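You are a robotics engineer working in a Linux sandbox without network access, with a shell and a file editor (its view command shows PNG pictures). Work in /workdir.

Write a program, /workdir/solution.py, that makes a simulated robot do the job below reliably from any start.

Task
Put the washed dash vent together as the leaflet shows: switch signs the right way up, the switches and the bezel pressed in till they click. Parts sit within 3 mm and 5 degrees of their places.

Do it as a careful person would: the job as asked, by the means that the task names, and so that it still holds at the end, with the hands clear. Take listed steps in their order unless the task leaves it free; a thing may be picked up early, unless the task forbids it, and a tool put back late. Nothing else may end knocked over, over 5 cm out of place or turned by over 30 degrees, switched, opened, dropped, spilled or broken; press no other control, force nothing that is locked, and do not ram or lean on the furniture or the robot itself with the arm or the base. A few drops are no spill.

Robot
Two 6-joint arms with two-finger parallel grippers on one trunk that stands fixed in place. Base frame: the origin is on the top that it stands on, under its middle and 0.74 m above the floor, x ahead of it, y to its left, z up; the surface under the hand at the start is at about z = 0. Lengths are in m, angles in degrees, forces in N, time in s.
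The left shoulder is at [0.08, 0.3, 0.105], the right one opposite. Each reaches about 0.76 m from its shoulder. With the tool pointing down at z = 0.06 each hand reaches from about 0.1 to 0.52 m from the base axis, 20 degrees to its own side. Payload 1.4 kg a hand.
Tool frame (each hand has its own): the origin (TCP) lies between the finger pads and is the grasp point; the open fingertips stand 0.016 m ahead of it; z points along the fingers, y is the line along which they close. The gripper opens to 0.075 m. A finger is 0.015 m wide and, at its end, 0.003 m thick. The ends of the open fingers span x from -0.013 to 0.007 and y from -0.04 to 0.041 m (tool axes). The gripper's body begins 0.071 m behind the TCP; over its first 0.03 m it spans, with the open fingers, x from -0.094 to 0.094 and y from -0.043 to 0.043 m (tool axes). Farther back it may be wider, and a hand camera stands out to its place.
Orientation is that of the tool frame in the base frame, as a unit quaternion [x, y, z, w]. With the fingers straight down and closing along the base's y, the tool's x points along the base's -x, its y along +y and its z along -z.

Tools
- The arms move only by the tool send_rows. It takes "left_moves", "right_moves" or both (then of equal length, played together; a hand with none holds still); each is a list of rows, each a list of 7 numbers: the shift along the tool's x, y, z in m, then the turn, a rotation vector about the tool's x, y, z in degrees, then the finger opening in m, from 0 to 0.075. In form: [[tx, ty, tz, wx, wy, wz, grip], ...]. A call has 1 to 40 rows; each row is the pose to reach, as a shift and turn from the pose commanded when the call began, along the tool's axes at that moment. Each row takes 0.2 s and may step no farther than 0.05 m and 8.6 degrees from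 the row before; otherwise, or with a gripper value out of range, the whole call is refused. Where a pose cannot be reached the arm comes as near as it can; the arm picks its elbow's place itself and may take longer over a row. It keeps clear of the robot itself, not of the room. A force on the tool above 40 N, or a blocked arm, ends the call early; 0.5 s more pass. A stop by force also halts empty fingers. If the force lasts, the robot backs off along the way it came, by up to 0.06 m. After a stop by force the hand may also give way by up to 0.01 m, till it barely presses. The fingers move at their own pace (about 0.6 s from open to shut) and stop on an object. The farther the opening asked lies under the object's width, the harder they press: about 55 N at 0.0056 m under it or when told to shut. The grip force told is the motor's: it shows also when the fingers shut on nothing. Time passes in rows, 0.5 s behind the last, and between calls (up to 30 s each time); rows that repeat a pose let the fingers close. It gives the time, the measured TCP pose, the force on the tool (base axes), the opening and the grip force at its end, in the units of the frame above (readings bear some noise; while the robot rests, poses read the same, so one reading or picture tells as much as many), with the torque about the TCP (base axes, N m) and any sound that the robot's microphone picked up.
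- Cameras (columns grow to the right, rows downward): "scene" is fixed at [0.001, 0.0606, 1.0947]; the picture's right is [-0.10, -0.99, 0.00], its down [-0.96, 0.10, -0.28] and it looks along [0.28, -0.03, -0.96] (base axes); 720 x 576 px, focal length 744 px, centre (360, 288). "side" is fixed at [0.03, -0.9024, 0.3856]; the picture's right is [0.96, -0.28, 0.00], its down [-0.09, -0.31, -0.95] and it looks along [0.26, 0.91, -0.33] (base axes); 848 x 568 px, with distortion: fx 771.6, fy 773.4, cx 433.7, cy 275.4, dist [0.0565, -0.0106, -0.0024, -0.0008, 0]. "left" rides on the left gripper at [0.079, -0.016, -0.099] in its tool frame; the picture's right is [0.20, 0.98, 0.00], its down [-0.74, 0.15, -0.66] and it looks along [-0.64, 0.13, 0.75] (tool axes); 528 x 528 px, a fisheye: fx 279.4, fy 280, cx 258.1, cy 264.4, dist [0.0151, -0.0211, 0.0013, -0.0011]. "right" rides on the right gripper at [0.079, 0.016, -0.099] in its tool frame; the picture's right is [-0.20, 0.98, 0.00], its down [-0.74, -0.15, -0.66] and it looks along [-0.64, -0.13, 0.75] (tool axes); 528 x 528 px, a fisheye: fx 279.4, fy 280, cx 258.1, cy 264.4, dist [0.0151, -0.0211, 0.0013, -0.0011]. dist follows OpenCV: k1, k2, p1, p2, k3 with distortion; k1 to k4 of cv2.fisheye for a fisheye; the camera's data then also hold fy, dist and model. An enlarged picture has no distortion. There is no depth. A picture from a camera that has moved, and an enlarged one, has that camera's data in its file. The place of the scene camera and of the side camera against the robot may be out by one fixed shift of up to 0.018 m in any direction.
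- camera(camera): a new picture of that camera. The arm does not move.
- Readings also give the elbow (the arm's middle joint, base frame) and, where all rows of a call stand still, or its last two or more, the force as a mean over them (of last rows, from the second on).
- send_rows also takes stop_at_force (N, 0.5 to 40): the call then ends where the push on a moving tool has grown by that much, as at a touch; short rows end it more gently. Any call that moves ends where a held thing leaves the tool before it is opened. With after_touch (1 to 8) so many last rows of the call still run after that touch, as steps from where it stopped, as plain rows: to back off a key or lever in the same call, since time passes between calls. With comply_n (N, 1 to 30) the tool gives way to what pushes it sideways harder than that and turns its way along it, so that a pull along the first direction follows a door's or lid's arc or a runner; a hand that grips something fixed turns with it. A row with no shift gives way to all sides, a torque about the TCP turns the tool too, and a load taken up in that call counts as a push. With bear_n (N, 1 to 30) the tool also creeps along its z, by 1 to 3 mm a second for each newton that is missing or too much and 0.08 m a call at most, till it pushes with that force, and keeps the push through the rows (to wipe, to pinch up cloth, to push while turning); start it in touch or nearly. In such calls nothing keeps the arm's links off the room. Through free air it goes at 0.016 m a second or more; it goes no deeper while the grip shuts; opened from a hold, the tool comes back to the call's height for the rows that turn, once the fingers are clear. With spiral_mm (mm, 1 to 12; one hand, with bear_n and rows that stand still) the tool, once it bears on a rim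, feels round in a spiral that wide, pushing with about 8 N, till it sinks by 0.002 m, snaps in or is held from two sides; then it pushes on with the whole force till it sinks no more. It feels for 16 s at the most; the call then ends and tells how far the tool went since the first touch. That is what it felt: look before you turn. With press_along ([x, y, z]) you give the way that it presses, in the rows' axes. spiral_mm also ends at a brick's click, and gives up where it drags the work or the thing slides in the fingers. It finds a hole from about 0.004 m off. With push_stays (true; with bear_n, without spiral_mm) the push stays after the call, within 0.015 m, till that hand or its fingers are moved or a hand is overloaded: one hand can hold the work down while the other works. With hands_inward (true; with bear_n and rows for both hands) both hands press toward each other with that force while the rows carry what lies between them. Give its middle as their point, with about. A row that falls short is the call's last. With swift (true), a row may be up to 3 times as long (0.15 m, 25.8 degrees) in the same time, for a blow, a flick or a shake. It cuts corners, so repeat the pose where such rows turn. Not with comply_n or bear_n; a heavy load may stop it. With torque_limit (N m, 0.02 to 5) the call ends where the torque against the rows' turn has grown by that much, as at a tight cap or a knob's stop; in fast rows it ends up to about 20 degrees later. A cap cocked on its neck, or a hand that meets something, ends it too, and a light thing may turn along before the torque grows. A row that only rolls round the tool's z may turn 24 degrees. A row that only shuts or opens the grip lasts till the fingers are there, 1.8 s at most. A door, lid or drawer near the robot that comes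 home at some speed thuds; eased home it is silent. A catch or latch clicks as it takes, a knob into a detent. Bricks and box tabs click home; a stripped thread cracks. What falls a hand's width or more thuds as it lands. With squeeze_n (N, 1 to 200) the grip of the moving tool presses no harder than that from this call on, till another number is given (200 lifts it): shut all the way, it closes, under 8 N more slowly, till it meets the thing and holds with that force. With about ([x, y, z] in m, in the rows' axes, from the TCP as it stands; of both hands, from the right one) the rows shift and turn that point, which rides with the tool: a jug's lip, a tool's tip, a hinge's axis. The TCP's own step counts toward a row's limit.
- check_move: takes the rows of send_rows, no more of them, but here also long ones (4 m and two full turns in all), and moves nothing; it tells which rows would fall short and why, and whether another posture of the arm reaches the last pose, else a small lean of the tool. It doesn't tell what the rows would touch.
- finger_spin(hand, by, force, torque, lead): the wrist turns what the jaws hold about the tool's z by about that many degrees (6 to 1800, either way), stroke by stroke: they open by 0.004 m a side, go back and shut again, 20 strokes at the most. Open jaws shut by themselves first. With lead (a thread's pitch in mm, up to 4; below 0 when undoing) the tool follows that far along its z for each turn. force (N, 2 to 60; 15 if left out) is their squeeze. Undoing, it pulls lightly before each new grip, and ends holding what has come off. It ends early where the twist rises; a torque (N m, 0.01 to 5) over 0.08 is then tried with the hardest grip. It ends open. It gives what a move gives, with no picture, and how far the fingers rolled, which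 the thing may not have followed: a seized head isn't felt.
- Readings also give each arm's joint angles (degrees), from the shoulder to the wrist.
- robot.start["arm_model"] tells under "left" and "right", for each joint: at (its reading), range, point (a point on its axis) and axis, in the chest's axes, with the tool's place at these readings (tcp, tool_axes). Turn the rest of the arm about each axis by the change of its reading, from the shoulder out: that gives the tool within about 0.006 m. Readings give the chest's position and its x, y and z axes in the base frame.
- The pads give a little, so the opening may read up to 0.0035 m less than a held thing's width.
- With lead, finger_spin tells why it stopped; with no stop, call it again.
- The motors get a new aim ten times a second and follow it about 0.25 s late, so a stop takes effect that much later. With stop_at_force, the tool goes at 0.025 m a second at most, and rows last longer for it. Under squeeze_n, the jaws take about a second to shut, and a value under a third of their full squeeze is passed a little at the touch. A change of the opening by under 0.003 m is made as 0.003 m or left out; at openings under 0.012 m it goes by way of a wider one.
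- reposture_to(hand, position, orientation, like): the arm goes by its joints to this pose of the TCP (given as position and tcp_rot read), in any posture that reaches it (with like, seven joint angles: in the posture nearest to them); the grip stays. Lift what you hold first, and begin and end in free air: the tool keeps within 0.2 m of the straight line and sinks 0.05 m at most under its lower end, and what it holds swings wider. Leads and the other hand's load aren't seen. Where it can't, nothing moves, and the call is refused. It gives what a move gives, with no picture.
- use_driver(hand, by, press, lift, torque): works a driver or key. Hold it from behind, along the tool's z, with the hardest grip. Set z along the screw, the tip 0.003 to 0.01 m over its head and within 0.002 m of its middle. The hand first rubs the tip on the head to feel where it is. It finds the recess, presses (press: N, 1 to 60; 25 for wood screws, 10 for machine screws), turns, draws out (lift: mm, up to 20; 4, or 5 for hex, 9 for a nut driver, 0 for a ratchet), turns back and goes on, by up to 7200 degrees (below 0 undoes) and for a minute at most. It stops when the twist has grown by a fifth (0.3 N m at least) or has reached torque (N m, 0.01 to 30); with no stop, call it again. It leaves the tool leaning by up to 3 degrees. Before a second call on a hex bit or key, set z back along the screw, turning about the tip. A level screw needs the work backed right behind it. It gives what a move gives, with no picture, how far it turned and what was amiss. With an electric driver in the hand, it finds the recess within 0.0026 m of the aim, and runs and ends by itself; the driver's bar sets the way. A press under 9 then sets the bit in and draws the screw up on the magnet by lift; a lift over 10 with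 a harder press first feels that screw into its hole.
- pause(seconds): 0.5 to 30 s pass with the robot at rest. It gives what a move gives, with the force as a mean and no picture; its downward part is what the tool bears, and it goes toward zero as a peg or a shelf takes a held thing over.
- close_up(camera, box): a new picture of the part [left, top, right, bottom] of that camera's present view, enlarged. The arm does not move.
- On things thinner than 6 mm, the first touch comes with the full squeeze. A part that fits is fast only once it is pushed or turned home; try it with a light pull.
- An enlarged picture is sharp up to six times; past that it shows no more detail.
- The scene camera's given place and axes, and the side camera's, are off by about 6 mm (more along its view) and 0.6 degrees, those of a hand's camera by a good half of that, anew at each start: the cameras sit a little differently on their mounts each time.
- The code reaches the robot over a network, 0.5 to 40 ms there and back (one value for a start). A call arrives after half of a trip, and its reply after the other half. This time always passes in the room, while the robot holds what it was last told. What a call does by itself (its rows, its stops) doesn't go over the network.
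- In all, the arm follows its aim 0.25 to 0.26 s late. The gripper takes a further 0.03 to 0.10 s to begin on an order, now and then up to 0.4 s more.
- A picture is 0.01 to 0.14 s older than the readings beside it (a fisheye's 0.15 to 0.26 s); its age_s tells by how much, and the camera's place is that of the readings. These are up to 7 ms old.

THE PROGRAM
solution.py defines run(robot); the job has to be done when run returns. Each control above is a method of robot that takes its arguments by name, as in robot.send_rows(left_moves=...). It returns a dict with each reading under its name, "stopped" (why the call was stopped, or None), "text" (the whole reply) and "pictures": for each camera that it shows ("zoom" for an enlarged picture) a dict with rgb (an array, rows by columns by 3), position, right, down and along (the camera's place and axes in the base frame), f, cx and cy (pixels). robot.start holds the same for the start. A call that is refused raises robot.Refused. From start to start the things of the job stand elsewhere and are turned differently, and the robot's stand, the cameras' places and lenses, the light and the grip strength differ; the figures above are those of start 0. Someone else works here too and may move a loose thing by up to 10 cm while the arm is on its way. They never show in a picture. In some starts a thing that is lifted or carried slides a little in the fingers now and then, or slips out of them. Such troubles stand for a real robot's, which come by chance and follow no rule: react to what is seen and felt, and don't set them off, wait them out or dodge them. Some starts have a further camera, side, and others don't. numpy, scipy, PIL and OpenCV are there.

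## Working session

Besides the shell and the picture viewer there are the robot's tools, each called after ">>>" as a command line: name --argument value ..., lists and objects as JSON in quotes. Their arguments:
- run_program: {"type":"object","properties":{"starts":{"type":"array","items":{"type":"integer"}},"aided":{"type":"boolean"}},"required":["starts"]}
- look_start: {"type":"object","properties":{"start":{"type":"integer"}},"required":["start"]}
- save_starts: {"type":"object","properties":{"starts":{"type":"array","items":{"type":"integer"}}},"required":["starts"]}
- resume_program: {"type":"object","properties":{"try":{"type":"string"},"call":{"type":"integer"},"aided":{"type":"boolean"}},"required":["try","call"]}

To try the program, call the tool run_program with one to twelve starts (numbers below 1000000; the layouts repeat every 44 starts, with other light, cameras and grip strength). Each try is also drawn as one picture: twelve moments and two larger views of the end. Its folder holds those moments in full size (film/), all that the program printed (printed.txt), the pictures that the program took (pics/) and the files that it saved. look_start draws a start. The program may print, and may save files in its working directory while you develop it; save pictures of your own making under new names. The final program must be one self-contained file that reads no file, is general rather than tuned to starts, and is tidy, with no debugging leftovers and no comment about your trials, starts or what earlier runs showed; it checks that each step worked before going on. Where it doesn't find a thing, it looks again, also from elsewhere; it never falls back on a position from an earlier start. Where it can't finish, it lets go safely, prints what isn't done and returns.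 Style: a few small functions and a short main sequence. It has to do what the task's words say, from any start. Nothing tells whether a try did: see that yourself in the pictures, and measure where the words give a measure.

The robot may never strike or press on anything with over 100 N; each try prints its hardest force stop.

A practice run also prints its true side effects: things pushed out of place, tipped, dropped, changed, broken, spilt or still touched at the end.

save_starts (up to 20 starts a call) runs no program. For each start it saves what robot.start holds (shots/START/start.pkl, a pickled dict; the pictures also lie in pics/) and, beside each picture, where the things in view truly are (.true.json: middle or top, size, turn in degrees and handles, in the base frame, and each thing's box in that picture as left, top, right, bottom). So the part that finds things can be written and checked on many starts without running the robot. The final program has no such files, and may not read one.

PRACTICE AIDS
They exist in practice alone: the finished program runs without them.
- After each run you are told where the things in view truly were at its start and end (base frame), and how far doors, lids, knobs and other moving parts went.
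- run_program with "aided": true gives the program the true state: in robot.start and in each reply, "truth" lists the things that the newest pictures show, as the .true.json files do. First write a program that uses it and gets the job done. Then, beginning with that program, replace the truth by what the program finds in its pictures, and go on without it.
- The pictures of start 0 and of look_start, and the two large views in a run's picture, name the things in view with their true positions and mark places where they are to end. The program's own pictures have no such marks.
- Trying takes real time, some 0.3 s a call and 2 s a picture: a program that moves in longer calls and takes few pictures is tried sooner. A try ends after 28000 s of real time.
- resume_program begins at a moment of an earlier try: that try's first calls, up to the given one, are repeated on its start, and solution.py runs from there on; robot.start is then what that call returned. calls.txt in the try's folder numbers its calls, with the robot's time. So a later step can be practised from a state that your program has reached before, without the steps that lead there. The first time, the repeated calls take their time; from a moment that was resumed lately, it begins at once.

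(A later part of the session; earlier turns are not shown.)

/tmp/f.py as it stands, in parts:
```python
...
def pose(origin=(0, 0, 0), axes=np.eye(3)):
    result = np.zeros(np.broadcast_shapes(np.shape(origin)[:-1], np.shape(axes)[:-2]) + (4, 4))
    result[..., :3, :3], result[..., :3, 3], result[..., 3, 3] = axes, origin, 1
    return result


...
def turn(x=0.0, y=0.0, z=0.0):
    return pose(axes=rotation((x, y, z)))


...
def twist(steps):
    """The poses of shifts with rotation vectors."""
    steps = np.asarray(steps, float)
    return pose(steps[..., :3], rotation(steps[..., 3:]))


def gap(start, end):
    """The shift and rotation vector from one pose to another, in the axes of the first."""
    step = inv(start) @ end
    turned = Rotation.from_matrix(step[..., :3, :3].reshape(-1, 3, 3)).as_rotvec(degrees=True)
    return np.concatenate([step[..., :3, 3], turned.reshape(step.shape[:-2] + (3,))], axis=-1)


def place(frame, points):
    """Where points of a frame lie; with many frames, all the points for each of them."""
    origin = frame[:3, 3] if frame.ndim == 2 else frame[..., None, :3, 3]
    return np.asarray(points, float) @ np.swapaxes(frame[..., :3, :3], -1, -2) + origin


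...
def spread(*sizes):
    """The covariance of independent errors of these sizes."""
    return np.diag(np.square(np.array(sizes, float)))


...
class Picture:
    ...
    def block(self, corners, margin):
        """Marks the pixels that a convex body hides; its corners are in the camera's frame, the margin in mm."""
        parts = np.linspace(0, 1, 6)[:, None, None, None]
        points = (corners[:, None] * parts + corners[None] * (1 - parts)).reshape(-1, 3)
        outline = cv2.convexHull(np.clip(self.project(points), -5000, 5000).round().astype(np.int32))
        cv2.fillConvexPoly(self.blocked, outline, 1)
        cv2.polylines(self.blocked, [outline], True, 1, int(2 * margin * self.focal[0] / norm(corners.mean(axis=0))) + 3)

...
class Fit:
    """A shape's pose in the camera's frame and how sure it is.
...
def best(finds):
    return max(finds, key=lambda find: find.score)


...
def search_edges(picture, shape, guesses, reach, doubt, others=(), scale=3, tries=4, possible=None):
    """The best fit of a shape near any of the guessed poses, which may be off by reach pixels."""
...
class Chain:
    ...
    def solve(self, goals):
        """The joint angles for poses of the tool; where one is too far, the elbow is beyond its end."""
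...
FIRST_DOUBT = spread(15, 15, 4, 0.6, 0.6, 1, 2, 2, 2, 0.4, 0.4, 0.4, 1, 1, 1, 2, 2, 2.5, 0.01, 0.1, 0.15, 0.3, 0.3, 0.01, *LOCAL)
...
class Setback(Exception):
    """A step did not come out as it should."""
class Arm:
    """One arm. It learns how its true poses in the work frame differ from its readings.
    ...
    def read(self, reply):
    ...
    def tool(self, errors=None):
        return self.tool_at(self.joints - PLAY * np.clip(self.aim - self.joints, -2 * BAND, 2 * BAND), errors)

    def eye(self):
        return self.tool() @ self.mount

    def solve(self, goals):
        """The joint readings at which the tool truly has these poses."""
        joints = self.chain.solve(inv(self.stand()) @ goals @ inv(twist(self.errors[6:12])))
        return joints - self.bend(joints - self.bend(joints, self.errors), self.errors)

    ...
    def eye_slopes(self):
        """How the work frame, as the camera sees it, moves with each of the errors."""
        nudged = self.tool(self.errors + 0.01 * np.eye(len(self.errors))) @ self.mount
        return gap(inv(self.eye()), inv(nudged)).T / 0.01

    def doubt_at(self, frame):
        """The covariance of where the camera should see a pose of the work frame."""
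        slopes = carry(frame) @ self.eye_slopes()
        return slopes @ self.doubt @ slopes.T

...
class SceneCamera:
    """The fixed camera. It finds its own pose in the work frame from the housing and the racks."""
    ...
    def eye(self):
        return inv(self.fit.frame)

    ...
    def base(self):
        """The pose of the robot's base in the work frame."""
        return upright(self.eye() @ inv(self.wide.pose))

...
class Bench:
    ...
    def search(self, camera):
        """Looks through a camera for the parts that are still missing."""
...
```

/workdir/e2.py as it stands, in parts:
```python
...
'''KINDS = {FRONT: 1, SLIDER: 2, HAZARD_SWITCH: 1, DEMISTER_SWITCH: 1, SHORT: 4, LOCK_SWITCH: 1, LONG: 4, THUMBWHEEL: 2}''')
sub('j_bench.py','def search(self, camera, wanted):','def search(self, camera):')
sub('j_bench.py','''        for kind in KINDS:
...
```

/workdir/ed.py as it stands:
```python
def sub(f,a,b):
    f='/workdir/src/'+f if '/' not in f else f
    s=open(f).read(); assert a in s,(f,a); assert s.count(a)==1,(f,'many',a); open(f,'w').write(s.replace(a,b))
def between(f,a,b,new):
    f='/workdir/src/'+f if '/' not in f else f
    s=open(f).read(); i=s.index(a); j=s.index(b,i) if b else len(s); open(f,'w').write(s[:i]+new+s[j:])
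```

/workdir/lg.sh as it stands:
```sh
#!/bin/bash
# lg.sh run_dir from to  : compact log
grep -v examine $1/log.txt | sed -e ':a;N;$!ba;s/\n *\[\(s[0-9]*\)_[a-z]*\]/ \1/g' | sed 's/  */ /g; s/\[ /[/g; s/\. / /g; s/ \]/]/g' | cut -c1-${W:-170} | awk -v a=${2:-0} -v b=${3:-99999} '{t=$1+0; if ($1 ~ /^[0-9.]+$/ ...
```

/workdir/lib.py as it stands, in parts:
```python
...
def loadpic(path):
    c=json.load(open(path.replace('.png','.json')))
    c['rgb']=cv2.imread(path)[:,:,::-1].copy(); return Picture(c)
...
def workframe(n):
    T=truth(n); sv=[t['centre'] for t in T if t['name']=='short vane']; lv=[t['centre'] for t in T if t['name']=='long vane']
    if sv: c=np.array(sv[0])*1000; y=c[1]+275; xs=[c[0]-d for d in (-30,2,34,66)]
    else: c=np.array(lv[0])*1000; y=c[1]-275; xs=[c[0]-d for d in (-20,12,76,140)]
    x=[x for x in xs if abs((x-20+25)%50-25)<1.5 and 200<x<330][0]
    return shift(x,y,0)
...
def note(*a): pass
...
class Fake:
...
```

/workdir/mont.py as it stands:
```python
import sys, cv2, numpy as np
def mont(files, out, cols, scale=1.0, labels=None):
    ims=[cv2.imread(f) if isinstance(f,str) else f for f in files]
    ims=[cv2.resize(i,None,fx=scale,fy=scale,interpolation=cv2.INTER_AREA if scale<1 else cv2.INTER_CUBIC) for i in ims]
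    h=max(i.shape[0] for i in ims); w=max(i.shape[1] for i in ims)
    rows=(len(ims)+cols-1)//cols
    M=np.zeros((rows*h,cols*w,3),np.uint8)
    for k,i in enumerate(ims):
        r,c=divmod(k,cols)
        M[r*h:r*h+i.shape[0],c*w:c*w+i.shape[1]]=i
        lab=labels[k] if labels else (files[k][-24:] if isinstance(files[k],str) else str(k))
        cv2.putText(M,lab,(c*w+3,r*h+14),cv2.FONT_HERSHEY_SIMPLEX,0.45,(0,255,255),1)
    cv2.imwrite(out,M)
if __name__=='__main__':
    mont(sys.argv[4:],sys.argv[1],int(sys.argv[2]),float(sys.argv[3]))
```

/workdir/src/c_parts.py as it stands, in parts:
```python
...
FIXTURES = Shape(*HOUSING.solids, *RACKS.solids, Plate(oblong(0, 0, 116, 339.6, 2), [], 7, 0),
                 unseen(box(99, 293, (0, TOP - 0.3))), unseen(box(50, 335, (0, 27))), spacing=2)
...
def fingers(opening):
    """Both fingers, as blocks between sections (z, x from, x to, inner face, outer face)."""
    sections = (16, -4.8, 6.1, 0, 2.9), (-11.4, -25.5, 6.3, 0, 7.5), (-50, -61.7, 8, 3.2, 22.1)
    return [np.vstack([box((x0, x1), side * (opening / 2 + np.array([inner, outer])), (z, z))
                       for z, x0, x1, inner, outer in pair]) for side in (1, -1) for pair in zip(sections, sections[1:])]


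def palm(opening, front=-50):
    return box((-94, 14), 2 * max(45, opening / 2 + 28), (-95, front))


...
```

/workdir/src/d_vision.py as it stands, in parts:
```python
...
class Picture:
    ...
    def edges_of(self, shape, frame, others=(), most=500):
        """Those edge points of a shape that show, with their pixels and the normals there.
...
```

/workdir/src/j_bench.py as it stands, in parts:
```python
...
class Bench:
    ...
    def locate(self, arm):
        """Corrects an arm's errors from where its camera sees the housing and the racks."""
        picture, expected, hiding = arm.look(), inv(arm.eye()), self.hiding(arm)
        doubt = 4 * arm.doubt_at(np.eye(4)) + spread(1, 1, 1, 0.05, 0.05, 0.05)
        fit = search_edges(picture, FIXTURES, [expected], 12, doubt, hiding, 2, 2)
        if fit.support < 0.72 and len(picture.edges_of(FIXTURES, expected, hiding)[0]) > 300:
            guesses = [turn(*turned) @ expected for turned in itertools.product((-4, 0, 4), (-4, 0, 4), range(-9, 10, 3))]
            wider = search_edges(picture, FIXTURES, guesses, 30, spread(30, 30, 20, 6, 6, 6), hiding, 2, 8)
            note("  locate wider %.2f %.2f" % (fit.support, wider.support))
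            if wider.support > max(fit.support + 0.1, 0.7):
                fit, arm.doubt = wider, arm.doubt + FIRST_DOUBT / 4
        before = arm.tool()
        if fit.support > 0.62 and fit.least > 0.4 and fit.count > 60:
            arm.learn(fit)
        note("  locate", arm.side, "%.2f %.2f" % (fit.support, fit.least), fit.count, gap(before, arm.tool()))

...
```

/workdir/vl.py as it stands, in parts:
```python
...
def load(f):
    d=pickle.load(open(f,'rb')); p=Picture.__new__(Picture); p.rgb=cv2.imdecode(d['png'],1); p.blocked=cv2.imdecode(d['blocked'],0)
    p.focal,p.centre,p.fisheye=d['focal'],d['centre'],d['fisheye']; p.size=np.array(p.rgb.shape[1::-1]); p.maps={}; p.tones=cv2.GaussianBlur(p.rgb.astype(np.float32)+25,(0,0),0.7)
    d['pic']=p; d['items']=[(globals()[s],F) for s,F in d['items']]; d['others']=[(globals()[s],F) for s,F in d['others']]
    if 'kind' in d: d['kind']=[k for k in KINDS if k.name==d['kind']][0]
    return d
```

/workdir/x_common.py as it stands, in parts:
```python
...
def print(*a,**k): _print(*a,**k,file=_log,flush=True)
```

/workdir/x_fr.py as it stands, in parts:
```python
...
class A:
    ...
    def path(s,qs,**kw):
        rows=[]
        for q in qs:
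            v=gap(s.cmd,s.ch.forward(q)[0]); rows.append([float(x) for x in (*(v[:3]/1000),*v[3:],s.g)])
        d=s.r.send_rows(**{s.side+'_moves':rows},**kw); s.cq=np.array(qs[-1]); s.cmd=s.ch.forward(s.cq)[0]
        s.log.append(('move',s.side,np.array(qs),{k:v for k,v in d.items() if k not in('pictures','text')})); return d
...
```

```bash
cd /workdir && W=190 ./lg.sh runs/038_start19 430 530; cat sn.py
```

```text
 443.0 locate right 0.81 0.75 500 [0.2 -0.6 0.1 0.1 0.1 -0.1]
 443.0 sight any 0.59 0.54 first 0.56 0.51
 443.0 sight slider vane 0.56 0.51 311 [-0.8 0.5 -0.2 1.1 -1.3 -0.4] TRUE [-202 104 4.] err [-1.2 1.1 -0.1] tilt 83/83 yaw 74 s058
 443.0 SETBACK Setback('the right hand has no room at the slider vane') [('install', 1837), ('advance', 1807), ('pick', 1608), ('stance', 1559)]
 446.1 plan slider vane cost 29.8 first 23.8
 446.1 pick slider vane left [-194.5 102.4 5] width 25.0 tool z [-0.6 -1.8 -9.8] (0, 0)
 466.4 locate left 0.82 0.79 500 [0.4 -0.3 0.3 0.1 0.1 0.2]
 466.4 sight any 0.60 0.55 first 0.59 0.53
 466.4 sight slider vane 0.59 0.53 311 [-0.1 -0.7 -0.3 0.4 0.8 0.4] TRUE [-202 104 4.] err [-1.4 0.3 -0.3] tilt 83/84 yaw 74 s059
 469.5 reach [1.6 0.4 1.5 0.1 0.4 -0.3] lag [1.3 0.4 0.6 -0.8 0.7 0.8] short [0.4 -0.6 -0.4 0.3 0.1 -0.2]
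 470.4 reach [0.7 0.1 -0.2 0 -0.1 -0.1] lag [0.8 -0.5 -1.1 0.4 0.3 -0.2] short [0.1 0.5 -0.2 -0 0.1 0.2]
 470.4 sight slider vane 0.04 0.02 300 [0.3 -0.3 -0.1 -0.1 2.2 0.5] TRUE [-130 106 4.] err [-73.2 -2.3 -0.4] tilt 83/83 yaw 75 s060
 470.4 SETBACK Setback('the slider vane is not where it was') [('install', 1837), ('advance', 1807), ('pick', 1611), ('sight', 1464)]
 482.1 survey [('beze', 158, -6, 17, 0.93), ('slid', -121, 104, 5, 0.68), ('haza', 295, -246, 28, 0.82), ('demi', 271, -306, 28, 0.79), ('lock', 243, -223, 28, 0.77), ('long', 140, 275, 29, 
 499.6 locate left 0.80 0.79 500 [0.4 0.3 0.4 -0.1 0.1 0.1]
 499.6 sight any 0.71 0.68 first 0.74 0.70
 499.6 sight slider vane 0.74 0.70 295 [-0.5 0.5 0.1 -2.5 -0.2 -0] TRUE [-130 106 4.] err [-0.7 1 -0.5] tilt 83/80 yaw 75 s061
 499.6 plan slider vane cost 11.8 first 5.8
 499.6 pick slider vane left [-121.9 104.6 5] width 25.0 tool z [-0.4 -1.7 -9.9] (0, 0)
 507.8 locate left 0.80 0.72 500 [-0.1 -0.1 0 0 0 0.1]
 507.8 sight any 0.62 0.59 first 0.62 0.58
 507.8 sight slider vane 0.62 0.58 311 [-0.7 -0.7 -0.1 1.6 0.1 -0.7] TRUE [-130 106 4.] err [-1.5 0.3 -0.3] tilt 83/82 yaw 75 s062
 510.9 reach [1.6 0.4 0.3 0.1 0.6 -0.4] lag [1.2 0.3 1.2 -1.7 -1.3 -0.2] short [0.2 -0.7 0.2 -0.6 -0.3 -0.3]
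 510.9 sight slider vane 0.69 0.68 315 [1.1 -0.7 0.2 0.8 0 0] TRUE [-130 106 4.] err [-0.4 -0.4 0] tilt 83/83 yaw 75 s063
 512.6 reach [2.7 -0.5 -0.6 0.3 0.5 -0.4] lag [0.5 0.9 0.9 -2.2 -0.1 -0.7] short [0.9 -0.1 -0.1 -1.2 0.3 0.3]
 513.6 reach [-1.9 0.6 -0.6 -0.4 -0.5 -0.1] lag [0.5 0.1 -0.1 -1.4 0.1 -0.1] short [-0.5 0.4 0.1 0.8 -0.3 -0.6]
 514.5 reach [0.7 0.8 -0.7 -0.1 -0.2 -0.4] lag [0.4 1.2 0.1 0.8 -0.1 -0.9] short [1.1 0.2 -0.1 -0.2 0.3 0.1]
 516.3 closed 23.5 of 25.0
 518.9 hold wider 0.55 0.53 272 first 0.45 0.42
 518.9 hold 0.45 0.42 260 [0.5 0 -1.1 -0.6 0.8 -0.1] op 23.5 TRUE [-130 106 56.] err [0.4 0.5 0.4] tilt 82/89 yaw 76 s064
 518.9 plan slider vane cost 5.9 first 0.0
 518.9 hand over slider vane from left
 523.9 CALL 1775 {} stopped in row 8 (left hand): the held thing left the tool; the commanded pose is now the measured one | left joints allow a turn about the tool's z of: [40.0, -210.0] / 
 523.9 SETBACK Setback('the left arm fell short (stopped in row 8 (left hand): the held thing left the tool; the commanded pose is now the measured one)') [('hand_over', 1653), ('visit', 132
 528.9 SETBACK Setback('no hand gets there') [('install', 1836), ('inspect', 1532), ('overlook', 1344), ('approach', 1336)]
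import sys,glob
from mont import mont
d=sys.argv[1]; fs=[glob.glob('%s/s%03d_*.jpg'%(d,int(k)))[0] for k in sys.argv[2:]]
mont(fs,'v/a.png',min(4,len(fs)),0.85 if len(fs)>3 else 1,[f.split('/')[-1] for f in fs])
```

```bash
cd /workdir && W=190 ./lg.sh runs/038_start28 0 64; grep -h "locate right" runs/038_start28/log.txt | cut -c1-40 | awk '{printf "%s:%s ", $1,$4}'; echo; python3 - <<'EOF'
import glob,re,numpy as np
for d in sorted(glob.glob('runs/03[248]_*')):
    L=open(d+'/log.txt').read().splitlines()
    s=[(float(l.split()[3]),l.split()[2][0],l.split()[0]) for l in L if re.search(r'locate (left|right)',l)]
    m=[l.split()[3] for l in L if ' mount ' in l]
    v=np.array([a[0] for a in s]); print(d[5:],len(v),'med %.2f'%np.median(v),'first',[a[0] for a in s[:4]],'mount',m[:5],'low',' '.join('%.2f%s%s'%(a[0],a[1],a[2][:-2]) for a in s if a[0]<0.66)[:100])
EOF
```

```text
 7.9 mount left 0.81 [77.9 -18.2 -100]
 7.9 locate wider 0.53 0.85
 7.9 locate left 0.85 0.82 500 [-13.2 -18.3 6.9 -0 1.6 1.5]
 11.1 locate left 0.86 0.82 500 [0 3.9 -0.5 -0.4 0.2 0.1]
 24.2 mount right 0.82 [77.4 17.2 -99]
 24.2 locate wider 0.53 0.52
 24.2 locate right 0.53 0.43 500 [0 0 0 -0 -0 -0.]
 27.4 locate wider 0.57 0.57
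 27.4 locate right 0.57 0.44 500 [-0 0 0 0 0 0.]
 35.2 survey [('beze', 138, 22, 17, 0.94), ('slid', -139, 32, 5, 0.59), ('slid', -153, 133, 5, 0.54), ('haza', 338, -286, 28, 0.82), ('demi', 314, -355, 28, 0.8), ('shor', 34, -275, 27, 1.73
 35.2 pick short vane right [34 -275 27.] width 4.0 tool z [0 3.4 -9.4] (0, 0)
 63.4 locate wider 0.38 0.43
 63.4 locate right 0.38 0.31 500 [0 0 0 0 -0 0.]
 63.4 sight any 0.69 0.19 first 0.59 0.31
 63.4 sight short vane 0.59 0.31 157 [-0.4 -0.1 3.6 2.5 0.7 0.9] TRUE [34 -275 16.] err [0.1 0 3.1] tilt 0/2 yaw -90 s001
24.2:0.53 27.4:0.57 63.4:0.38 76.1:0.40 125.5:0.50 129.5:0.63 193.7:0.49 208.9:0.60 287.2:0.87 362.2:0.87 436.0:0.13 447.3:0.64 456.1:0.25 471.0:0.86 531.4:0.94 547.4:0.88 617.8:0.94 629.0:0.90 661.2:0.95 667.2:0.00 699.3:0.89 730.9:0.00 780.7:0.80 831.1:0.86 840.0:0.87 850.2:0.88 867.6:0.93 921.7:0.85 930.6:0.78 1002.1:0.90 1042.8:0.94 1076.1:0.80 1109.0:0.95 1144.8:0.86 
032_start6 91 med 0.89 first [0.78, 0.89, 0.91, 0.85] mount ['0.76', '0.83'] low 
032_start7 94 med 0.87 first [0.81, 0.82, 0.89, 0.93] mount ['0.78', '0.80'] low 0.00r1058
032_start8 97 med 0.89 first [0.85, 0.84, 0.88, 0.89] mount ['0.84', '0.87'] low 
032_start9 89 med 0.87 first [0.53, 0.38, 0.83, 0.87] mount ['0.84', '0.81'] low 0.53l8 0.38l11 0.64l71
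034_start10 89 med 0.90 first [0.87, 0.89, 0.73, 0.95] mount ['0.82', '0.79'] low 
034_start11 87 med 0.88 first [0.45, 0.86, 0.88, 0.9] mount ['0.81', '0.82'] low 0.45l7
034_start12 95 med 0.90 first [0.85, 0.86, 0.89, 0.88] mount ['0.88', '0.84'] low 
034_start13 95 med 0.90 first [0.88, 0.89, 0.88, 0.92] mount ['0.83', '0.79'] low 0.63r889
034_start14 97 med 0.88 first [0.88, 0.91, 0.84, 0.89] mount ['0.76', '0.78'] low 0.64l459
034_start15 90 med 0.88 first [0.66, 0.87, 0.88, 0.91] mount ['0.81', '0.82'] low 
034_start16 85 med 0.88 first [0.84, 0.84, 0.86, 0.91] mount ['0.74', '0.82'] low 
034_start17 95 med 0.86 first [0.88, 0.92, 0.81, 0.85] mount ['0.75', '0.82'] low 0.00r924 0.00r1022
034_start18 23 med 0.87 first [0.51, 0.5, 0.87, 0.95] mount ['0.84', '0.78'] low 0.51l7 0.50l10
034_start19 35 med 0.87 first [0.86, 0.89, 0.77, 0.87] mount ['0.84', '0.82'] low 
034_start20 18 med 0.90 first [0.86, 0.91, 0.85, 0.86] mount ['0.79', '0.80'] low 
034_start21 98 med 0.89 first [0.81, 0.88, 0.9, 0.91] mount ['0.83', '0.81'] low 0.00l856
038_start0 64 med 0.86 first [0.82, 0.84, 0.89, 0.94] mount ['0.79', '0.79'] low 0.00l443 0.00l494
038_start18 94 med 0.90 first [0.48, 0.44, 0.87, 0.95] mount ['0.84', '0.77'] low 0.48l7 0.44l11 0.00r1055
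038_start19 34 med 0.88 first [0.36, 0.89, 0.78, 0.86] mount ['0.82', '0.82'] low 0.36l7
038_start20 85 med 0.90 first [0.85, 0.91, 0.85, 0.86] mount ['0.79', '0.81'] low 
038_start22 90 med 0.91 first [0.47, 0.93, 0.91, 0.94] mount ['0.84', '0.80'] low 0.47l7 0.00r869
038_start23 93 med 0.90 first [0.87, 0.92, 0.84, 0.87] mount ['0.78', '0.82'] low 0.60l426 0.00r998 0.00r1007
038_start24 87 med 0.90 first [0.85, 0.87, 0.9, 0.91] mount ['0.83', '0.81'] low 0.00r960
038_start25 89 med 0.90 first [0.9, 0.93, 0.89, 0.87] mount ['0.76', '0.79'] low 
038_start26 106 med 0.88 first [0.83, 0.86, 0.89, 0.93] mount ['0.79', '0.84'] low 0.65r1117
038_start27 94 med 0.88 first [0.86, 0.87, 0.85, 0.9] mount ['0.81', '0.76'] low 
038_start28 57 med 0.85 first [0.85, 0.86, 0.53, 0.57] mount ['0.81', '0.82'] low 0.53r24 0.57r27 0.38r63 0.40r76 0.50r125 0.63r129 0.49r193 0.60r208 0.13r436 0.64r447 0.25r456 0.00r
038_start29 95 med 0.90 first [0.36, 0.88, 0.9, 0.94] mount ['0.83', '0.80'] low 0.36l7 0.00l408
```

```bash
cd /workdir && ls runs/038_start28/pics | head -24; head -20 runs/038_start28/calls.txt | cut -c1-100; ls shots | tr '\n' ' '
```

```text
000_left.json
000_left.png
000_right.json
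000_right.png
000_scene.json
000_scene.png
000_side.json
000_side.png
004_zoom.json
004_zoom.png
005_left.json
005_left.png
008_left.json
008_left.png
013_zoom.json
013_zoom.png
014_right.json
014_right.png
016_right.json
016_right.png
019_scene.json
019_scene.png
020_zoom.json
020_zoom.png
1 5.5 s send_rows
2 7.9 s send_rows
3 8.0 s close_up
4 8.2 s camera
5 11.1 s send_rows
6 11.2 s camera
7 17.8 s send_rows
8 24.2 s send_rows
9 24.3 s close_up
10 24.6 s camera
11 27.4 s send_rows
12 27.4 s camera
13 35.2 s send_rows
14 35.3 s camera
15 35.8 s close_up
16 36.5 s close_up
17 36.7 s close_up
18 37.2 s close_up
19 37.8 s close_up
20 38.0 s close_up
0 1 10 11 12 13 14 15 16 17 18 19 2 20 21 22 23 24 25 26 27 28 29 3 30 31 32 33 4 5 6 7 8 9 
```

```bash
cd /workdir && cat > t54.py <<'EOF'
from lib import *
def cases():
    for d in sorted(glob.glob('runs/03[248]_*')):
        n=int(d.split('start')[1]); W=workframe(n)
        for side in ('left','right'):
            fs=[f for f in sorted(glob.glob(d+'/pics/*_%s.png'%side)) if '/000_' not in f][:2]
            for k,f in enumerate(fs): yield d[5:],side,k,f,W
def prep(f,side,W):
    p=loadpic(f); M=MOUNT[side]
    for c in fingers(40)+[palm(40)]: p.block(place(inv(M),c),1.5)
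    return p,inv(p.pose)@W
MOUNT={a.side:a.mount for a in (Arm(Fake(0),s) for s in ('left','right'))}
if __name__=='__main__':
  out={}
  for name,side,k,f,W in cases():
    p,E=prep(f,side,W); t=time.time()
    G=[turn(*tt)@E for tt in itertools.product((-5,0,5),(-5,0,5),range(-12,13,2))]
    fit=search_edges(p,FIXTURES,G,40,spread(30,30,20,6,6,6),(),2,25)
    out[f]=fit.frame,fit.support
    print(name,side[0],k,'%.2f'%fit.support,gap(inv(E),inv(fit.frame)).round(1),'%.1f'%(time.time()-t),flush=True)
  pickle.dump(out,open('lock.pkl','wb'))
EOF
timeout 570 python3 t54.py > p_a.txt; awk '$3==0' p_a.txt
```

```text
032_start6 l 0 0.56 [ 31.8 -12.3  -9.    6.5   0.3  -3.1] 0.9
032_start6 r 0 0.92 [ 1.4 -1.6 -1.5 -0.5 -1.3  2.8] 0.9
032_start7 l 0 0.81 [-11.8  -9.3   1.2  -0.8   4.7  -3.4] 1.1
032_start7 r 0 0.89 [19.8  1.1 -9.1 -0.2 -4.9  5. ] 0.9
032_start8 l 0 0.85 [-1.4 -5.6  1.1 -1.1  0.4  0.5] 1.0
032_start8 r 0 0.90 [-10.2  -1.   -4.    1.3   1.4  -0.2] 1.0
032_start9 l 0 0.81 [ 7.3 -0.4  1.1  1.6 -1.5  0.6] 1.0
032_start9 r 0 0.84 [-5.6  2.6  2.9 -1.4  1.5 -6.1] 1.0
034_start10 l 0 0.87 [ 2.4 -3.9  8.7 -0.5  0.   3. ] 1.0
034_start10 r 0 0.91 [ 7.7 -0.3  3.1  0.2 -4.8  1.4] 0.9
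034_start11 l 0 0.78 [ 3.3  1.3  0.7 -0.6 -0.8  2.7] 0.9
034_start11 r 0 0.88 [-6.1  0.3 -2.7  2.7 -0.8  0.1] 0.9
034_start12 l 0 0.86 [ 5.   2.5  2.8  4.  -0.4  0.6] 1.0
034_start12 r 0 0.90 [-13.7  -2.4   1.4   5.7   1.2  -0.7] 1.0
034_start13 l 0 0.89 [-1.3 -3.6  1.3  0.   1.7  2.1] 1.0
034_start13 r 0 0.90 [-0.9  1.1  1.3  1.2 -0.8 -0.8] 1.6
034_start14 l 0 0.87 [ 9.7 -0.8 -5.2  3.7 -0.4  1.3] 1.0
034_start14 r 0 0.84 [ 2.3 -2.5 -2.5 -1.  -0.7 -1. ] 1.0
034_start15 l 0 0.86 [ 3.5 -0.8 -7.5  1.1  0.2 -1.7] 1.6
034_start15 r 0 0.87 [-9.6 -0.1  0.3  0.8  2.7 -3. ] 1.0
034_start16 l 0 0.84 [ 6.8 -0.9 -4.7  2.8  0.1  0.1] 1.3
034_start16 r 0 0.85 [-6.8 -1.8 -3.4  1.4  0.4 -3.8] 1.1
034_start17 l 0 0.88 [-11.2  -4.3   1.6  -3.5   0.3  -0.9] 1.3
034_start17 r 0 0.81 [ 0.6  1.7  1.6  2.9 -2.5  3.7] 1.1
034_start18 l 0 0.83 [-5.4 -1.3 -7.1 -1.5  0.6  1.6] 1.3
034_start18 r 0 0.87 [ 5.5 -4.7 -3.2 -1.2 -1.4  1.1] 1.5
034_start19 l 0 0.86 [ 9.8  1.8 -5.4  0.7 -1.9  4.4] 1.5
034_start19 r 0 0.88 [-1.7 -1.5 -5.2  2.7 -2.1  2.3] 1.5
034_start20 l 0 0.85 [-0.4 -1.7  4.3 -0.7  2.   3.2] 1.5
034_start20 r 0 0.85 [ -0.9  -0.5 -10.4   0.8  -1.2  -2.4] 1.4
034_start21 l 0 0.81 [ 3.4 -2.6 -6.1  0.7 -0.9 -4. ] 1.4
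034_start21 r 0 0.89 [-2.8  1.5 -0.   3.9 -1.3  1.3] 1.0
038_start0 l 0 0.82 [ 0.1 -1.1 -5.3  0.6  0.5 -1.2] 1.5
038_start0 r 0 0.90 [10.3 -5.3 -0.4 -0.7 -3.4  0.9] 1.4
038_start18 l 0 0.84 [-5.6 -0.8 -7.2 -1.5  0.6  1.6] 1.4
038_start18 r 0 0.88 [ 5.6 -4.7 -3.1 -1.2 -1.4  1.1] 1.5
038_start19 l 0 0.87 [ 9.8  1.8 -5.3  0.7 -1.9  4.4] 1.0
038_start19 r 0 0.88 [-1.8 -1.6 -5.1  2.7 -2.1  2.3] 1.1
038_start20 l 0 0.85 [-0.5 -1.7  4.2 -0.7  2.   3.2] 1.4
038_start20 r 0 0.85 [ -1.   -0.4 -10.4   0.8  -1.2  -2.4] 1.0
038_start22 l 0 0.88 [ 0.9 -2.3  5.5  2.8  1.8  0.2] 1.0
038_start22 r 0 0.92 [ -3.7  -3.9 -12.5   2.1   0.9   1.6] 1.0
038_start23 l 0 0.87 [ 1.8 -0.9 -4.1  0.6 -0.3 -0.5] 1.0
038_start23 r 0 0.84 [ 0.5 -4.4  5.2 -2.9  1.2 -0.2] 1.0
038_start24 l 0 0.85 [ 5.1  0.7 -1.4  1.  -1.   0.1] 1.0
038_start24 r 0 0.88 [ 0.5  1.   3.3 -0.6 -0.1 -0.2] 1.1
038_start25 l 0 0.89 [-5.3 -2.7  0.7 -1.4  1.3 -1.3] 1.3
038_start25 r 0 0.89 [ 7.9 -5.  -1.4  0.7 -2.7  2.2] 1.0
038_start26 l 0 0.83 [ 5.7  1.8  2.8  4.   1.  -1.6] 1.3
038_start26 r 0 0.90 [-0.2 -4.6 -2.9  2.  -1.7 -1.3] 1.0
038_start27 l 0 0.86 [-4.5 -3.2  1.8 -1.4 -0.7 -0.7] 1.1
038_start27 r 0 0.86 [ 7.2  0.1 -2.1 -3.4 -1.  -2.6] 1.0
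038_start28 l 0 0.84 [ 5.8  0.8 -0.4  2.4 -0.2  1.3] 1.1
038_start28 r 0 0.88 [ 7.2 -2.5 -2.1 -1.5 -1.2  0.4] 1.0
038_start29 l 0 0.85 [-4.1 -1.   1.9 -1.3 -2.  -0.1] 1.1
038_start29 r 0 0.90 [ 1.8 -1.8 -2.5  3.4 -3.6  4.8] 1.0
```

```bash
cd /workdir && cat > t55.py <<'EOF'
from t54 import *
R=pickle.load(open('lock.pkl','rb'))
def bases():
    if os.path.exists('bases.pkl'): return pickle.load(open('bases.pkl','rb'))
    B={}
    for n in range(34): B[n]=SceneCamera(Fake(n)).base()
    pickle.dump(B,open('bases.pkl','wb')); return B
B=bases()
if len(sys.argv)<2:
    print(np.array([gap(inv(workframe(n)),B[n])[[0,1,5]] for n in B]).round(0).T); sys.exit()
def old(p,E,doubt):
    return search_edges(p,FIXTURES,[turn(*t)@E for t in itertools.product((-4,0,4),(-4,0,4),range(-9,10,3))],30,spread(30,30,20,6,6,6),(),2,8)
def new(p,E,doubt,count=200,reach=24,tries=20,k=2):
    G=E@twist(np.random.default_rng(0).multivariate_normal(np.zeros(6),k*doubt,count))
    return search_edges(p,FIXTURES,G,reach,spread(30,30,20,6,6,6),(),2,tries)
def new2(p,E,doubt):
    fit=Fit(E)
    for k in (2,0.5):
        G=fit.frame@twist(np.random.default_rng(0).multivariate_normal(np.zeros(6),k*doubt,120))
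        fit=best([fit,search_edges(p,FIXTURES,G,24,spread(30,30,20,6,6,6),(),2,12)])
    return fit
methods=dict(old=old,new=new,new2=new2,new3=lambda *a:new(*a,count=400,reach=16,tries=20))
res={m:[] for m in sys.argv[1:]}; T={m:0 for m in res}; rng=np.random.default_rng(1); seen=set()
for name,side,k,f,W in cases():
    n=int(name.split('start')[1])
    if (n,side,k) in seen or k: continue
    seen.add((n,side,k)); p,E=prep(f,side,W); a=Arm(Fake(n),side); a.base=B[n]
    a.aim=a.joints=a.chain.solve(p.pose@inv(a.mount)); doubt=a.doubt_at(np.eye(4))
    for E in (inv(a.eye()),inv(a.eye())@twist(rng.multivariate_normal(np.zeros(6),doubt))):
      for m in res:
        t=time.time(); fit=methods[m](p,E,doubt); T[m]+=time.time()-t; res[m].append(fit.support)
for m in res:
    r=np.array(res[m]).reshape(-1,2); print(m,'fail',(r<0.72).sum(0),'of',len(r),'%.1fs'%(T[m]/r.size))
EOF
python3 t55.py; (timeout 560 python3 t55.py old new2 > p_a.txt &  timeout 560 python3 t55.py new new3 > p_b.txt; wait); cat p_a.txt p_b.txt
```

```text
[[ -4.  14.   1.  -9. -10.   2.  15.  -6. -12.  -1.  -6.  12.   6. -19.  -1.   6. -15.  -1.  -7.   5.  20.  11. -21.  17.   0.  -4.  -1. -15.   2. -12.  -4. -14. -15.
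    4.]
 [-11.   3.  11.  -7.  -2.   2.  15. -16.  -3. -11. -12.  -6.   2.  -7.  19. -10.   8. -12.  18.  -6.  -3.   7.   2.  -7. -11.  -4.  -3.   5.  29.   7.   1.   5.  12.
   10.]
 [ -0.   1.   0.  -0.  -0.  -0.  -0.  -0.  -0.  -0.  -0.  -1.   0.  -0.   0.   0.   0.   0.   0.   0.   0.  -0.  -1.  -0.  -0.  -0.  -0.  -0.   0.   0.   0.   0.  -0.
    0.]]
old fail [13 25] of 50 0.5s
new2 fail [0 2] of 50 1.7s
new fail [ 1 10] of 50 1.4s
new3 fail [0 7] of 50 2.2s
```

```bash
cd /workdir && cat > p4.py <<'EOF'
from ed import *
between('j_bench.py','''        if fit.support < 0.72 and len(''','''        before = arm.tool()
        if fit.support > 0.62''','''        if fit.support < 0.72 and len(picture.edges_of(FIXTURES, expected, hiding)[0]) > 300:
            wider = search_widely(picture, FIXTURES, expected, arm.eye_slopes() @ FIRST_DOUBT @ arm.eye_slopes().T, hiding)
            note("  locate wider %.2f %.2f" % (fit.support, wider.support))
            if wider.support > max(fit.support + 0.1, 0.7):
                fit, arm.doubt = wider, arm.doubt + FIRST_DOUBT / 4
            elif fit.support < 0.58:
                raise Setback(f"the {arm.side} camera doesn't make out the housing and the racks")
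''')
open('src/d_vision.py','a').write('''

def search_widely(picture, shape, guess, doubt, others):
    """The best fit of a shape among many poses that are drawn with this covariance, round the best one so far."""
    fit, chance = Fit(guess), np.random.default_rng(0)
    for share in (2, 0.5, 1):
        guesses = fit.frame @ twist(chance.multivariate_normal(np.zeros(6), share * doubt, 120))
        fit = best([fit, search_edges(picture, shape, guesses, 24, spread(30, 30, 20, 6, 6, 6), others, 2, 12)])
        if fit.support > 0.78:
            break
    return fit
''')
EOF
python3 p4.py; cat > t56.py <<'EOF'
import glob,re,collections,sys
S=collections.defaultdict(lambda:collections.Counter()); ex=[]
for d in sorted(sum((glob.glob('runs/%s*'%p) for p in sys.argv[1:]),[])):
    cur=None
    for l in open(d+'/log.txt'):
        m=re.search(r' pick (\w+) .*width ([\d.]+) tool z (\[.*\]) (\(.*\))',l)
        if m: cur=(m[1] if 'switch' not in l else 'switch',m[2],'skew' if m[4]!='(0, 0)' else ''); S[cur]['n']+=1; stage='pick'
        if cur and ' closed ' in l and stage=='pick': S[cur]['closed']+=1; S[cur]['op%.0f'%float(l.split()[2])]+=1; stage='held'
        elif cur and ' closed ' in l: cur=('taken',l.split()[-1],''); S[cur]['n']+=1
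        if cur and 'SETBACK' in l:
            for w in ('held thing left','missed','no room','get to the','lie in the fingers'):
                if w in l: S[cur][w]+=1; w=='held thing left' and ex.append((d[5:],l.split()[0],cur))
for k in sorted(S): print(k,dict(S[k]))
for e in ex: print(e)
EOF
python3 t56.py 032 034 038
```

```text
('bezel', '46.0', '') {'n': 23, 'closed': 23, 'op8': 1, 'missed': 1, 'op45': 22}
('long', '4.0', '') {'n': 94, 'closed': 92, 'op3': 92, 'no room': 1, 'get to the': 1}
('short', '23.0', '') {'n': 1, 'closed': 1, 'op17': 1, 'missed': 1}
('short', '4.0', '') {'n': 116, 'closed': 113, 'op3': 110, 'get to the': 1, 'no room': 1, 'op2': 2, 'held thing left': 2, 'op0': 1, 'missed': 1}
('short', '4.0', 'skew') {'n': 1}
('slider', '25.0', '') {'n': 54, 'no room': 8, 'closed': 43, 'op24': 41, 'held thing left': 4, 'op23': 1, 'op25': 1, 'get to the': 1}
('slider', '25.0', 'skew') {'n': 17, 'no room': 4, 'closed': 4, 'op24': 2, 'op0': 2, 'missed': 2, 'get to the': 4}
('slider', '8.0', '') {'n': 14, 'closed': 9, 'op7': 7, 'op8': 2, 'no room': 3}
('switch', '24.0', '') {'n': 10, 'closed': 10, 'op23': 10}
('switch', '26.0', '') {'n': 81, 'closed': 75, 'op25': 75, 'get to the': 1}
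('switch', '26.0', 'skew') {'n': 13, 'closed': 10, 'op25': 1, 'op26': 6, 'get to the': 1, 'op27': 3}
('taken', '25.0', '') {'n': 1}
('taken', '8.0', '') {'n': 43}
('taken', '9.0', '') {'n': 7}
('thumbwheel', '29.6', '') {'n': 6, 'closed': 4, 'op28': 2, 'op29': 2, 'get to the': 1}
('thumbwheel', '29.6', 'skew') {'n': 1, 'no room': 1}
('thumbwheel', '9.0', '') {'n': 37, 'closed': 34, 'op8': 33, 'op0': 1, 'missed': 1, 'no room': 1}
('thumbwheel', '9.0', 'skew') {'n': 12, 'closed': 9, 'op8': 8, 'op9': 1, 'no room': 1, 'get to the': 1}
('032_start8', '332.5', ('slider', '25.0', ''))
('032_start8', '373.8', ('slider', '25.0', ''))
('038_start0', '465.0', ('slider', '25.0', ''))
('038_start19', '523.9', ('slider', '25.0', ''))
('038_start27', '71.6', ('short', '4.0', ''))
('038_start28', '89.8', ('short', '4.0', ''))
```

```bash
cd /workdir && W=150 ./lg.sh runs/038_start26 465 720 | grep -v "locate\|reach\|register\|across\|aim off"; echo; W=170 ./lg.sh runs/038_start0 985 1075 | grep -v "locate\|register\|across\|aim off"
```

```text
 469.6 sight any 0.64 0.55 first 0.51 0.46
 469.6 sight slider vane 0.64 0.55 340 [-0.2 0.7 -1.2 -10.2 0 1.2] TRUE [-224 118 4.] err [-0.8 1.1 -2.1] tilt 83/79 yaw 50 s073
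 469.6 plan slider vane cost 38.7 first 26.4
 469.6 pick slider vane right [-217.9 113.3 3.6] width 8.0 tool z [3.2 3.8 -8.7] (0, 0)
 493.6 sight slider vane 0.75 0.66 329 [1.8 0.8 -0.5 1.1 -1 0.9] TRUE [-224 118 4.] err [1 2.1 -2.4] tilt 83/80 yaw 50 s074
 493.6 SETBACK Setback('the right hand has no room at the slider vane') [('install', 1837), ('advance', 1807), ('pick', 1608), ('stance', 1559)]
 495.5 plan slider vane cost 27.2 first 20.2
 495.5 pick slider vane left [-216.1 114.1 3.1] width 25.0 tool z [-3.2 -3.7 -8.7] (0, 0)
 517.3 sight any 0.62 0.53 first 0.61 0.52
 517.3 sight slider vane 0.61 0.52 336 [0.9 -2.2 -0.4 -0.3 0.4 -0.8] TRUE [-224 118 4.] err [1.9 -0.2 -2.8] tilt 83/80 yaw 50 s075
 517.3 SETBACK Setback('the left hand has no room at the slider vane') [('install', 1837), ('advance', 1807), ('pick', 1608), ('stance', 1559)]
 521.4 plan slider vane cost 39.7 first 27.0
 521.4 pick slider vane right [-215.2 111.9 2.7] width 8.0 tool z [2.2 2.6 -9.4] (0, 0)
 543.4 sight any 0.73 0.68 first 0.73 0.66
 543.4 sight slider vane 0.73 0.66 327 [-1.6 2 -0.1 0.1 -0.4 1.8] TRUE [-224 118 4.] err [0.4 1.9 -3] tilt 83/80 yaw 50 s076
 543.4 SETBACK Setback('the right hand has no room at the slider vane') [('install', 1837), ('advance', 1807), ('pick', 1608), ('stance', 1559)]
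 546.4 plan slider vane cost 31.7 first 24.8
 546.4 pick slider vane left [-216.8 113.9 2.6] width 25.0 tool z [-3.1 -3.6 -8.8] (0, 0)
 567.9 sight any 0.64 0.58 first 0.57 0.39
 567.9 sight slider vane 0.64 0.58 328 [1.1 -2.4 -0.9 0.5 0.3 -2.4] TRUE [-224 118 4.] err [1.4 -0.6 -3.8] tilt 83/80 yaw 50 s077
 567.9 SETBACK Setback('the left hand has no room at the slider vane') [('install', 1837), ('advance', 1807), ('pick', 1608), ('stance', 1559)]
 580.1 survey [('beze', 164, 14, 17, 0.87), ('slid', -218, 113, 5, 0.39), ('haza', 327, -184, 28, 0.8), ('demi', 124, -403, 28, 0.78), ('lock', 165, -
 598.3 sight any 0.67 0.65 first 0.66 0.64
 598.3 sight slider vane 0.66 0.64 319 [0.8 1.4 -0.4 -2.2 -0 1] TRUE [-224 118 4.] err [0.1 1.9 0.1] tilt 83/87 yaw 50 s078
 598.3 plan slider vane cost 32.2 first 26.8
 598.3 pick slider vane left [-216.9 113.9 4.5] width 25.0 tool z [-2.3 -2.7 -9.4] (0, 0)
 619.0 sight any 0.63 0.52 first 0.50 0.45
 619.0 sight slider vane 0.50 0.45 316 [-0.3 -0.7 0.7 -1 -0.6 0.8] TRUE [-224 118 4.] err [-0.1 1.3 0.6] tilt 83/86 yaw 50 s079
 619.0 SETBACK Setback('the left hand has no room at the slider vane') [('install', 1837), ('advance', 1807), ('pick', 1608), ('stance', 1559)]
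 622.0 plan slider vane cost 43.4 first 31.2
 622.0 pick slider vane right [-217.2 113.2 5.1] width 8.0 tool z [3.3 3.8 -8.6] (0, 0)
 643.7 sight slider vane 0.74 0.73 311 [0.7 0.5 -1.4 -1.7 -0.3 0.2] TRUE [-224 118 4.] err [0.6 1.7 -1.1] tilt 83/84 yaw 50 s080
 643.7 SETBACK Setback('the right hand has no room at the slider vane') [('install', 1837), ('advance', 1807), ('pick', 1608), ('stance', 1559)]
 645.7 plan slider vane cost 36.1 first 29.1
 645.7 pick slider vane left [-216.5 113.7 3.7] width 25.0 tool z [-3.2 -3.7 -8.7] (0, 0)
 667.2 sight any 0.62 0.50 first 0.62 0.57
 667.2 sight slider vane 0.62 0.57 319 [1.6 -1.1 -0.7 -2.1 0.3 -0.5] TRUE [-224 118 4.] err [2.2 0.5 -2.2] tilt 83/82 yaw 50 s081
 667.2 SETBACK Setback('the left hand has no room at the slider vane') [('install', 1837), ('advance', 1807), ('pick', 1608), ('stance', 1559)]
 671.1 plan slider vane cost 46.2 first 39.7
 671.1 pick slider vane left [-214.9 112.5 2.9] width 25.0 tool z [-2.2 -2.6 -9.4] (0, 0)
 675.2 sight any 0.70 0.62 first 0.67 0.56
 675.2 sight slider vane 0.67 0.56 311 [0.9 0 -0.6 0.5 -0.1 0.7] TRUE [-224 118 4.] err [3.1 0.6 -2.8] tilt 83/83 yaw 50 s082
 681.6 sight slider vane 0.61 0.59 314 [-0.5 -0.5 1.2 -1 0.5 -1.2] TRUE [-224 118 4.] err [2.6 0 -1.8] tilt 83/82 yaw 50 s083
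 685.0 closed 23.5 of 25.0
 688.1 hold wider 0.75 0.68 248 first 0.66 0.64
 688.1 hold 0.66 0.64 242 [-0.8 -0 -1.5 -0.9 0.7 -0.2] op 23.5 TRUE [-223 118 106.] err [1.7 0.4 -0.2] tilt 82/88 yaw 50 s084
 688.1 plan slider vane cost 6.6 first 0.0
 688.1 hand over slider vane from left
 693.2 hold wider 0.74 0.72 254 first 0.70 0.60
 693.2 hold 0.70 0.60 251 [0.1 -0.1 -0.8 -0.4 0.1 0.1] op 23.5 TRUE [27 -21 179.] err [-1 1.6 0.8] tilt 52/56 yaw 39 s085
 700.2 sight slider vane 0.72 0.71 268 [-0 -3 0.7 -5.5 0.5 0.2] TRUE [27 -21 179.] err [-0.4 -1.7 0.9] tilt 52/51 yaw 39 s086
 702.8 sight slider vane 0.80 0.71 267 [-0.2 0.2 0.5 -1.2 0.6 -0.2] TRUE [28 -21 180.] err [-1.5 -1.5 0.2] tilt 52/50 yaw 39 s087
 707.5 closed 7.0 of 8.0

 985.7 sight any 0.73 0.71 first 0.80 0.77
 985.7 sight thumbwheel 0.80 0.77 119 [0.6 1.2 1.6 -0.3 -0.3 0.1] TRUE [-145 -284 15.] err [0.7 1.8 1.4] tilt 0/0 yaw -21 s129
 985.7 pick thumbwheel right [-144.3 -282.2 16.4] width 9.0 tool z [-1.8 -4.6 -8.7] (0, 0)
1007.5 sight thumbwheel 0.76 0.73 177 [-1.1 -0.8 -0.1 0.6 0.2 -0.7] TRUE [-145 -284 15.] err [-0.4 1 1.3] tilt 0/0 yaw -21 s130
1007.5 SETBACK Setback('the right hand has no room at the thumbwheel') [('install', 1837), ('advance', 1807), ('pick', 1608), ('stance', 1559)]
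1009.7 pick thumbwheel right [-145.4 -283 16.3] width 9.0 tool z [-2.1 -1.7 -9.6] (-12, 20)
1014.8 sight thumbwheel 0.76 0.69 173 [-0.2 -0.7 0 0.3 -0.1 0.3] TRUE [-145 -284 15.] err [-0.6 0.3 1.3] tilt 0/0 yaw -21 s131
1016.2 reach [5.7 6.9 -32.7 0.5 0.8 -0] lag [-2.3 3.6 10.5 -19.9 -2.8 -2] short [-1.3 2.6 9.5 -18.9 -1.8 -1]
1016.9 reach [5.9 6.9 -32.7 0.5 0.7 -0] lag [-3.4 4.9 11.7 -21.1 -4 -2.9] short [-1.2 2.7 9.5 -18.9 -1.8 -1]
1017.7 reach [5.9 6.9 -32.6 0.5 0.7 -0] lag [-3.4 4.9 11.6 -21.1 -3.9 -3.2] short [-1.2 2.7 9.4 -18.9 -1.7 -1]
1017.7 sight thumbwheel 0.71 0.65 174 [0.4 0.7 0 -0.2 0.6 0.1] TRUE [-145 -284 15.] err [-0.2 1 1.3] tilt 0/0 yaw -21 s132
1017.7 SETBACK Setback('the right hand has no room at the thumbwheel') [('install', 1837), ('advance', 1807), ('pick', 1612), ('stance', 1559)]
1019.6 pick thumbwheel left [-145.2 -283 16.3] width 9.0 tool z [-1.7 -6.4 -7.5] (12, 20)
1029.4 SETBACK Setback('the right arm fell short (None)') [('visit', 1319), ('park', 1314), ('go', 1310), ('travel', 849)]
1031.2 plan thumbwheel cost 11.5 first 9.9
1031.2 pick thumbwheel left [-145.2 -283 16.3] width 9.0 tool z [-1.7 -6.4 -7.5] (12, 20)
1051.6 sight any 0.66 0.59 first 0.66 0.59
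1051.6 sight thumbwheel 0.66 0.59 182 [10.4 0.9 -1.2 0.1 -0.1 -1.1] TRUE [-145 -284 15.] err [10.2 1.9 0.2] tilt 0/0 yaw -21 s133
1055.6 reach [-5.1 9.5 -0.5 -0.5 -0.3 0.1] lag [3 -0.6 4 -2.9 1.1 2] short [2 -1.6 3 -1.9 0.1 1.4]
1056.6 reach [1.7 7.3 4.7 -0.4 0.1 0] lag [3 -2.4 2.7 -1.2 -0.1 2.6] short [0.8 -1.4 0.5 1 -0.2 0.6]
1057.5 reach [3.1 6.2 2.3 -0.3 0.5 -0.3] lag [3.1 -3.2 2.7 0.2 -0.3 2.6] short [0.9 -1 0.5 -0.8 0.1 0.4]
1057.5 sight thumbwheel 0.66 0.60 159 [-1.3 -1 -0.8 0.3 -0.5 -0.1] TRUE [-145 -284 15.] err [8.9 0.8 -0.6] tilt 0/0 yaw -21 s134
1059.2 reach [-9.1 8.6 -1.3 -0.5 -1.1 0.5] lag [2.7 -0.2 3.9 -1.5 0.5 1.8] short [1.7 -1.2 2.9 -0.5 0.1 1.5]
1060.6 reach [-3.2 6.5 0.7 -0.4 -0.2 0.3] lag [3.1 -2 4 -2 -0.1 2.8] short [0.9 -1 1.8 -0.7 -0.3 1]
1061.8 reach [-3.1 5.6 0.2 -0.5 -0.4 0] lag [2.9 -2.7 3.5 -2.1 -0.7 2.5] short [0.7 -0.6 1.3 -0.1 -0.3 0.3]
1061.8 SETBACK Setback("the left hand doesn't get to the thumbwheel") [('persist', 1867), ('install', 1837), ('advance', 1807), ('pick', 1615)]
```

```bash
cd /workdir && cat x_pr.py | head -50; for d in runs/035_start19 runs/036_start19 runs/037_start18; do ls $d; head -c 1800 $d/printed.txt; echo; done
```

```text
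def run(robot):
    arms=[Arm(robot,s) for s in ('left','right')]; rng=np.random.default_rng(int(abs(robot.start['left_position'][0])*1e5)); out=[]; t0=time.time()
    for a in arms: a.errors[:]=0
    for a in arms:
        a.travel([PARKED])
    for a in arms:
        a.grip=35; a.travel([np.r_[0,0,100,70,90,0.]]); n=0; t0=time.time()
        while n<700 and time.time()-t0<240:
            goal=shift(rng.uniform(20,230),a.sign*rng.uniform(-200,480),rng.choice([16,16,30,60,100]))@turn(*rng.normal(0,16,2),0)@turn(z=rng.uniform(0,360))@turn(y=180)
            j=a.solve(goal)
            if a.chain.room(j)<3 or (j[2]<125 and j[0]<55): continue
            path=np.linspace(a.aim,j,7)[1:]
            r=robot.check_move(**{a.side+'_moves':a.rows(path)}); out.append((a.side,j,goal,r['text'])); n+=1
        a.travel([PARKED])
    pickle.dump(out,open('probe.pkl','wb')); note(len(out))
calls.txt
film
film.png
log.txt
pics
printed.txt
solution.py

calls.txt
film
film.png
log.txt
pics
printed.txt
solution.py

calls.txt
film
film.png
log.txt
pics
printed.txt
probe.pkl
solution.py
```

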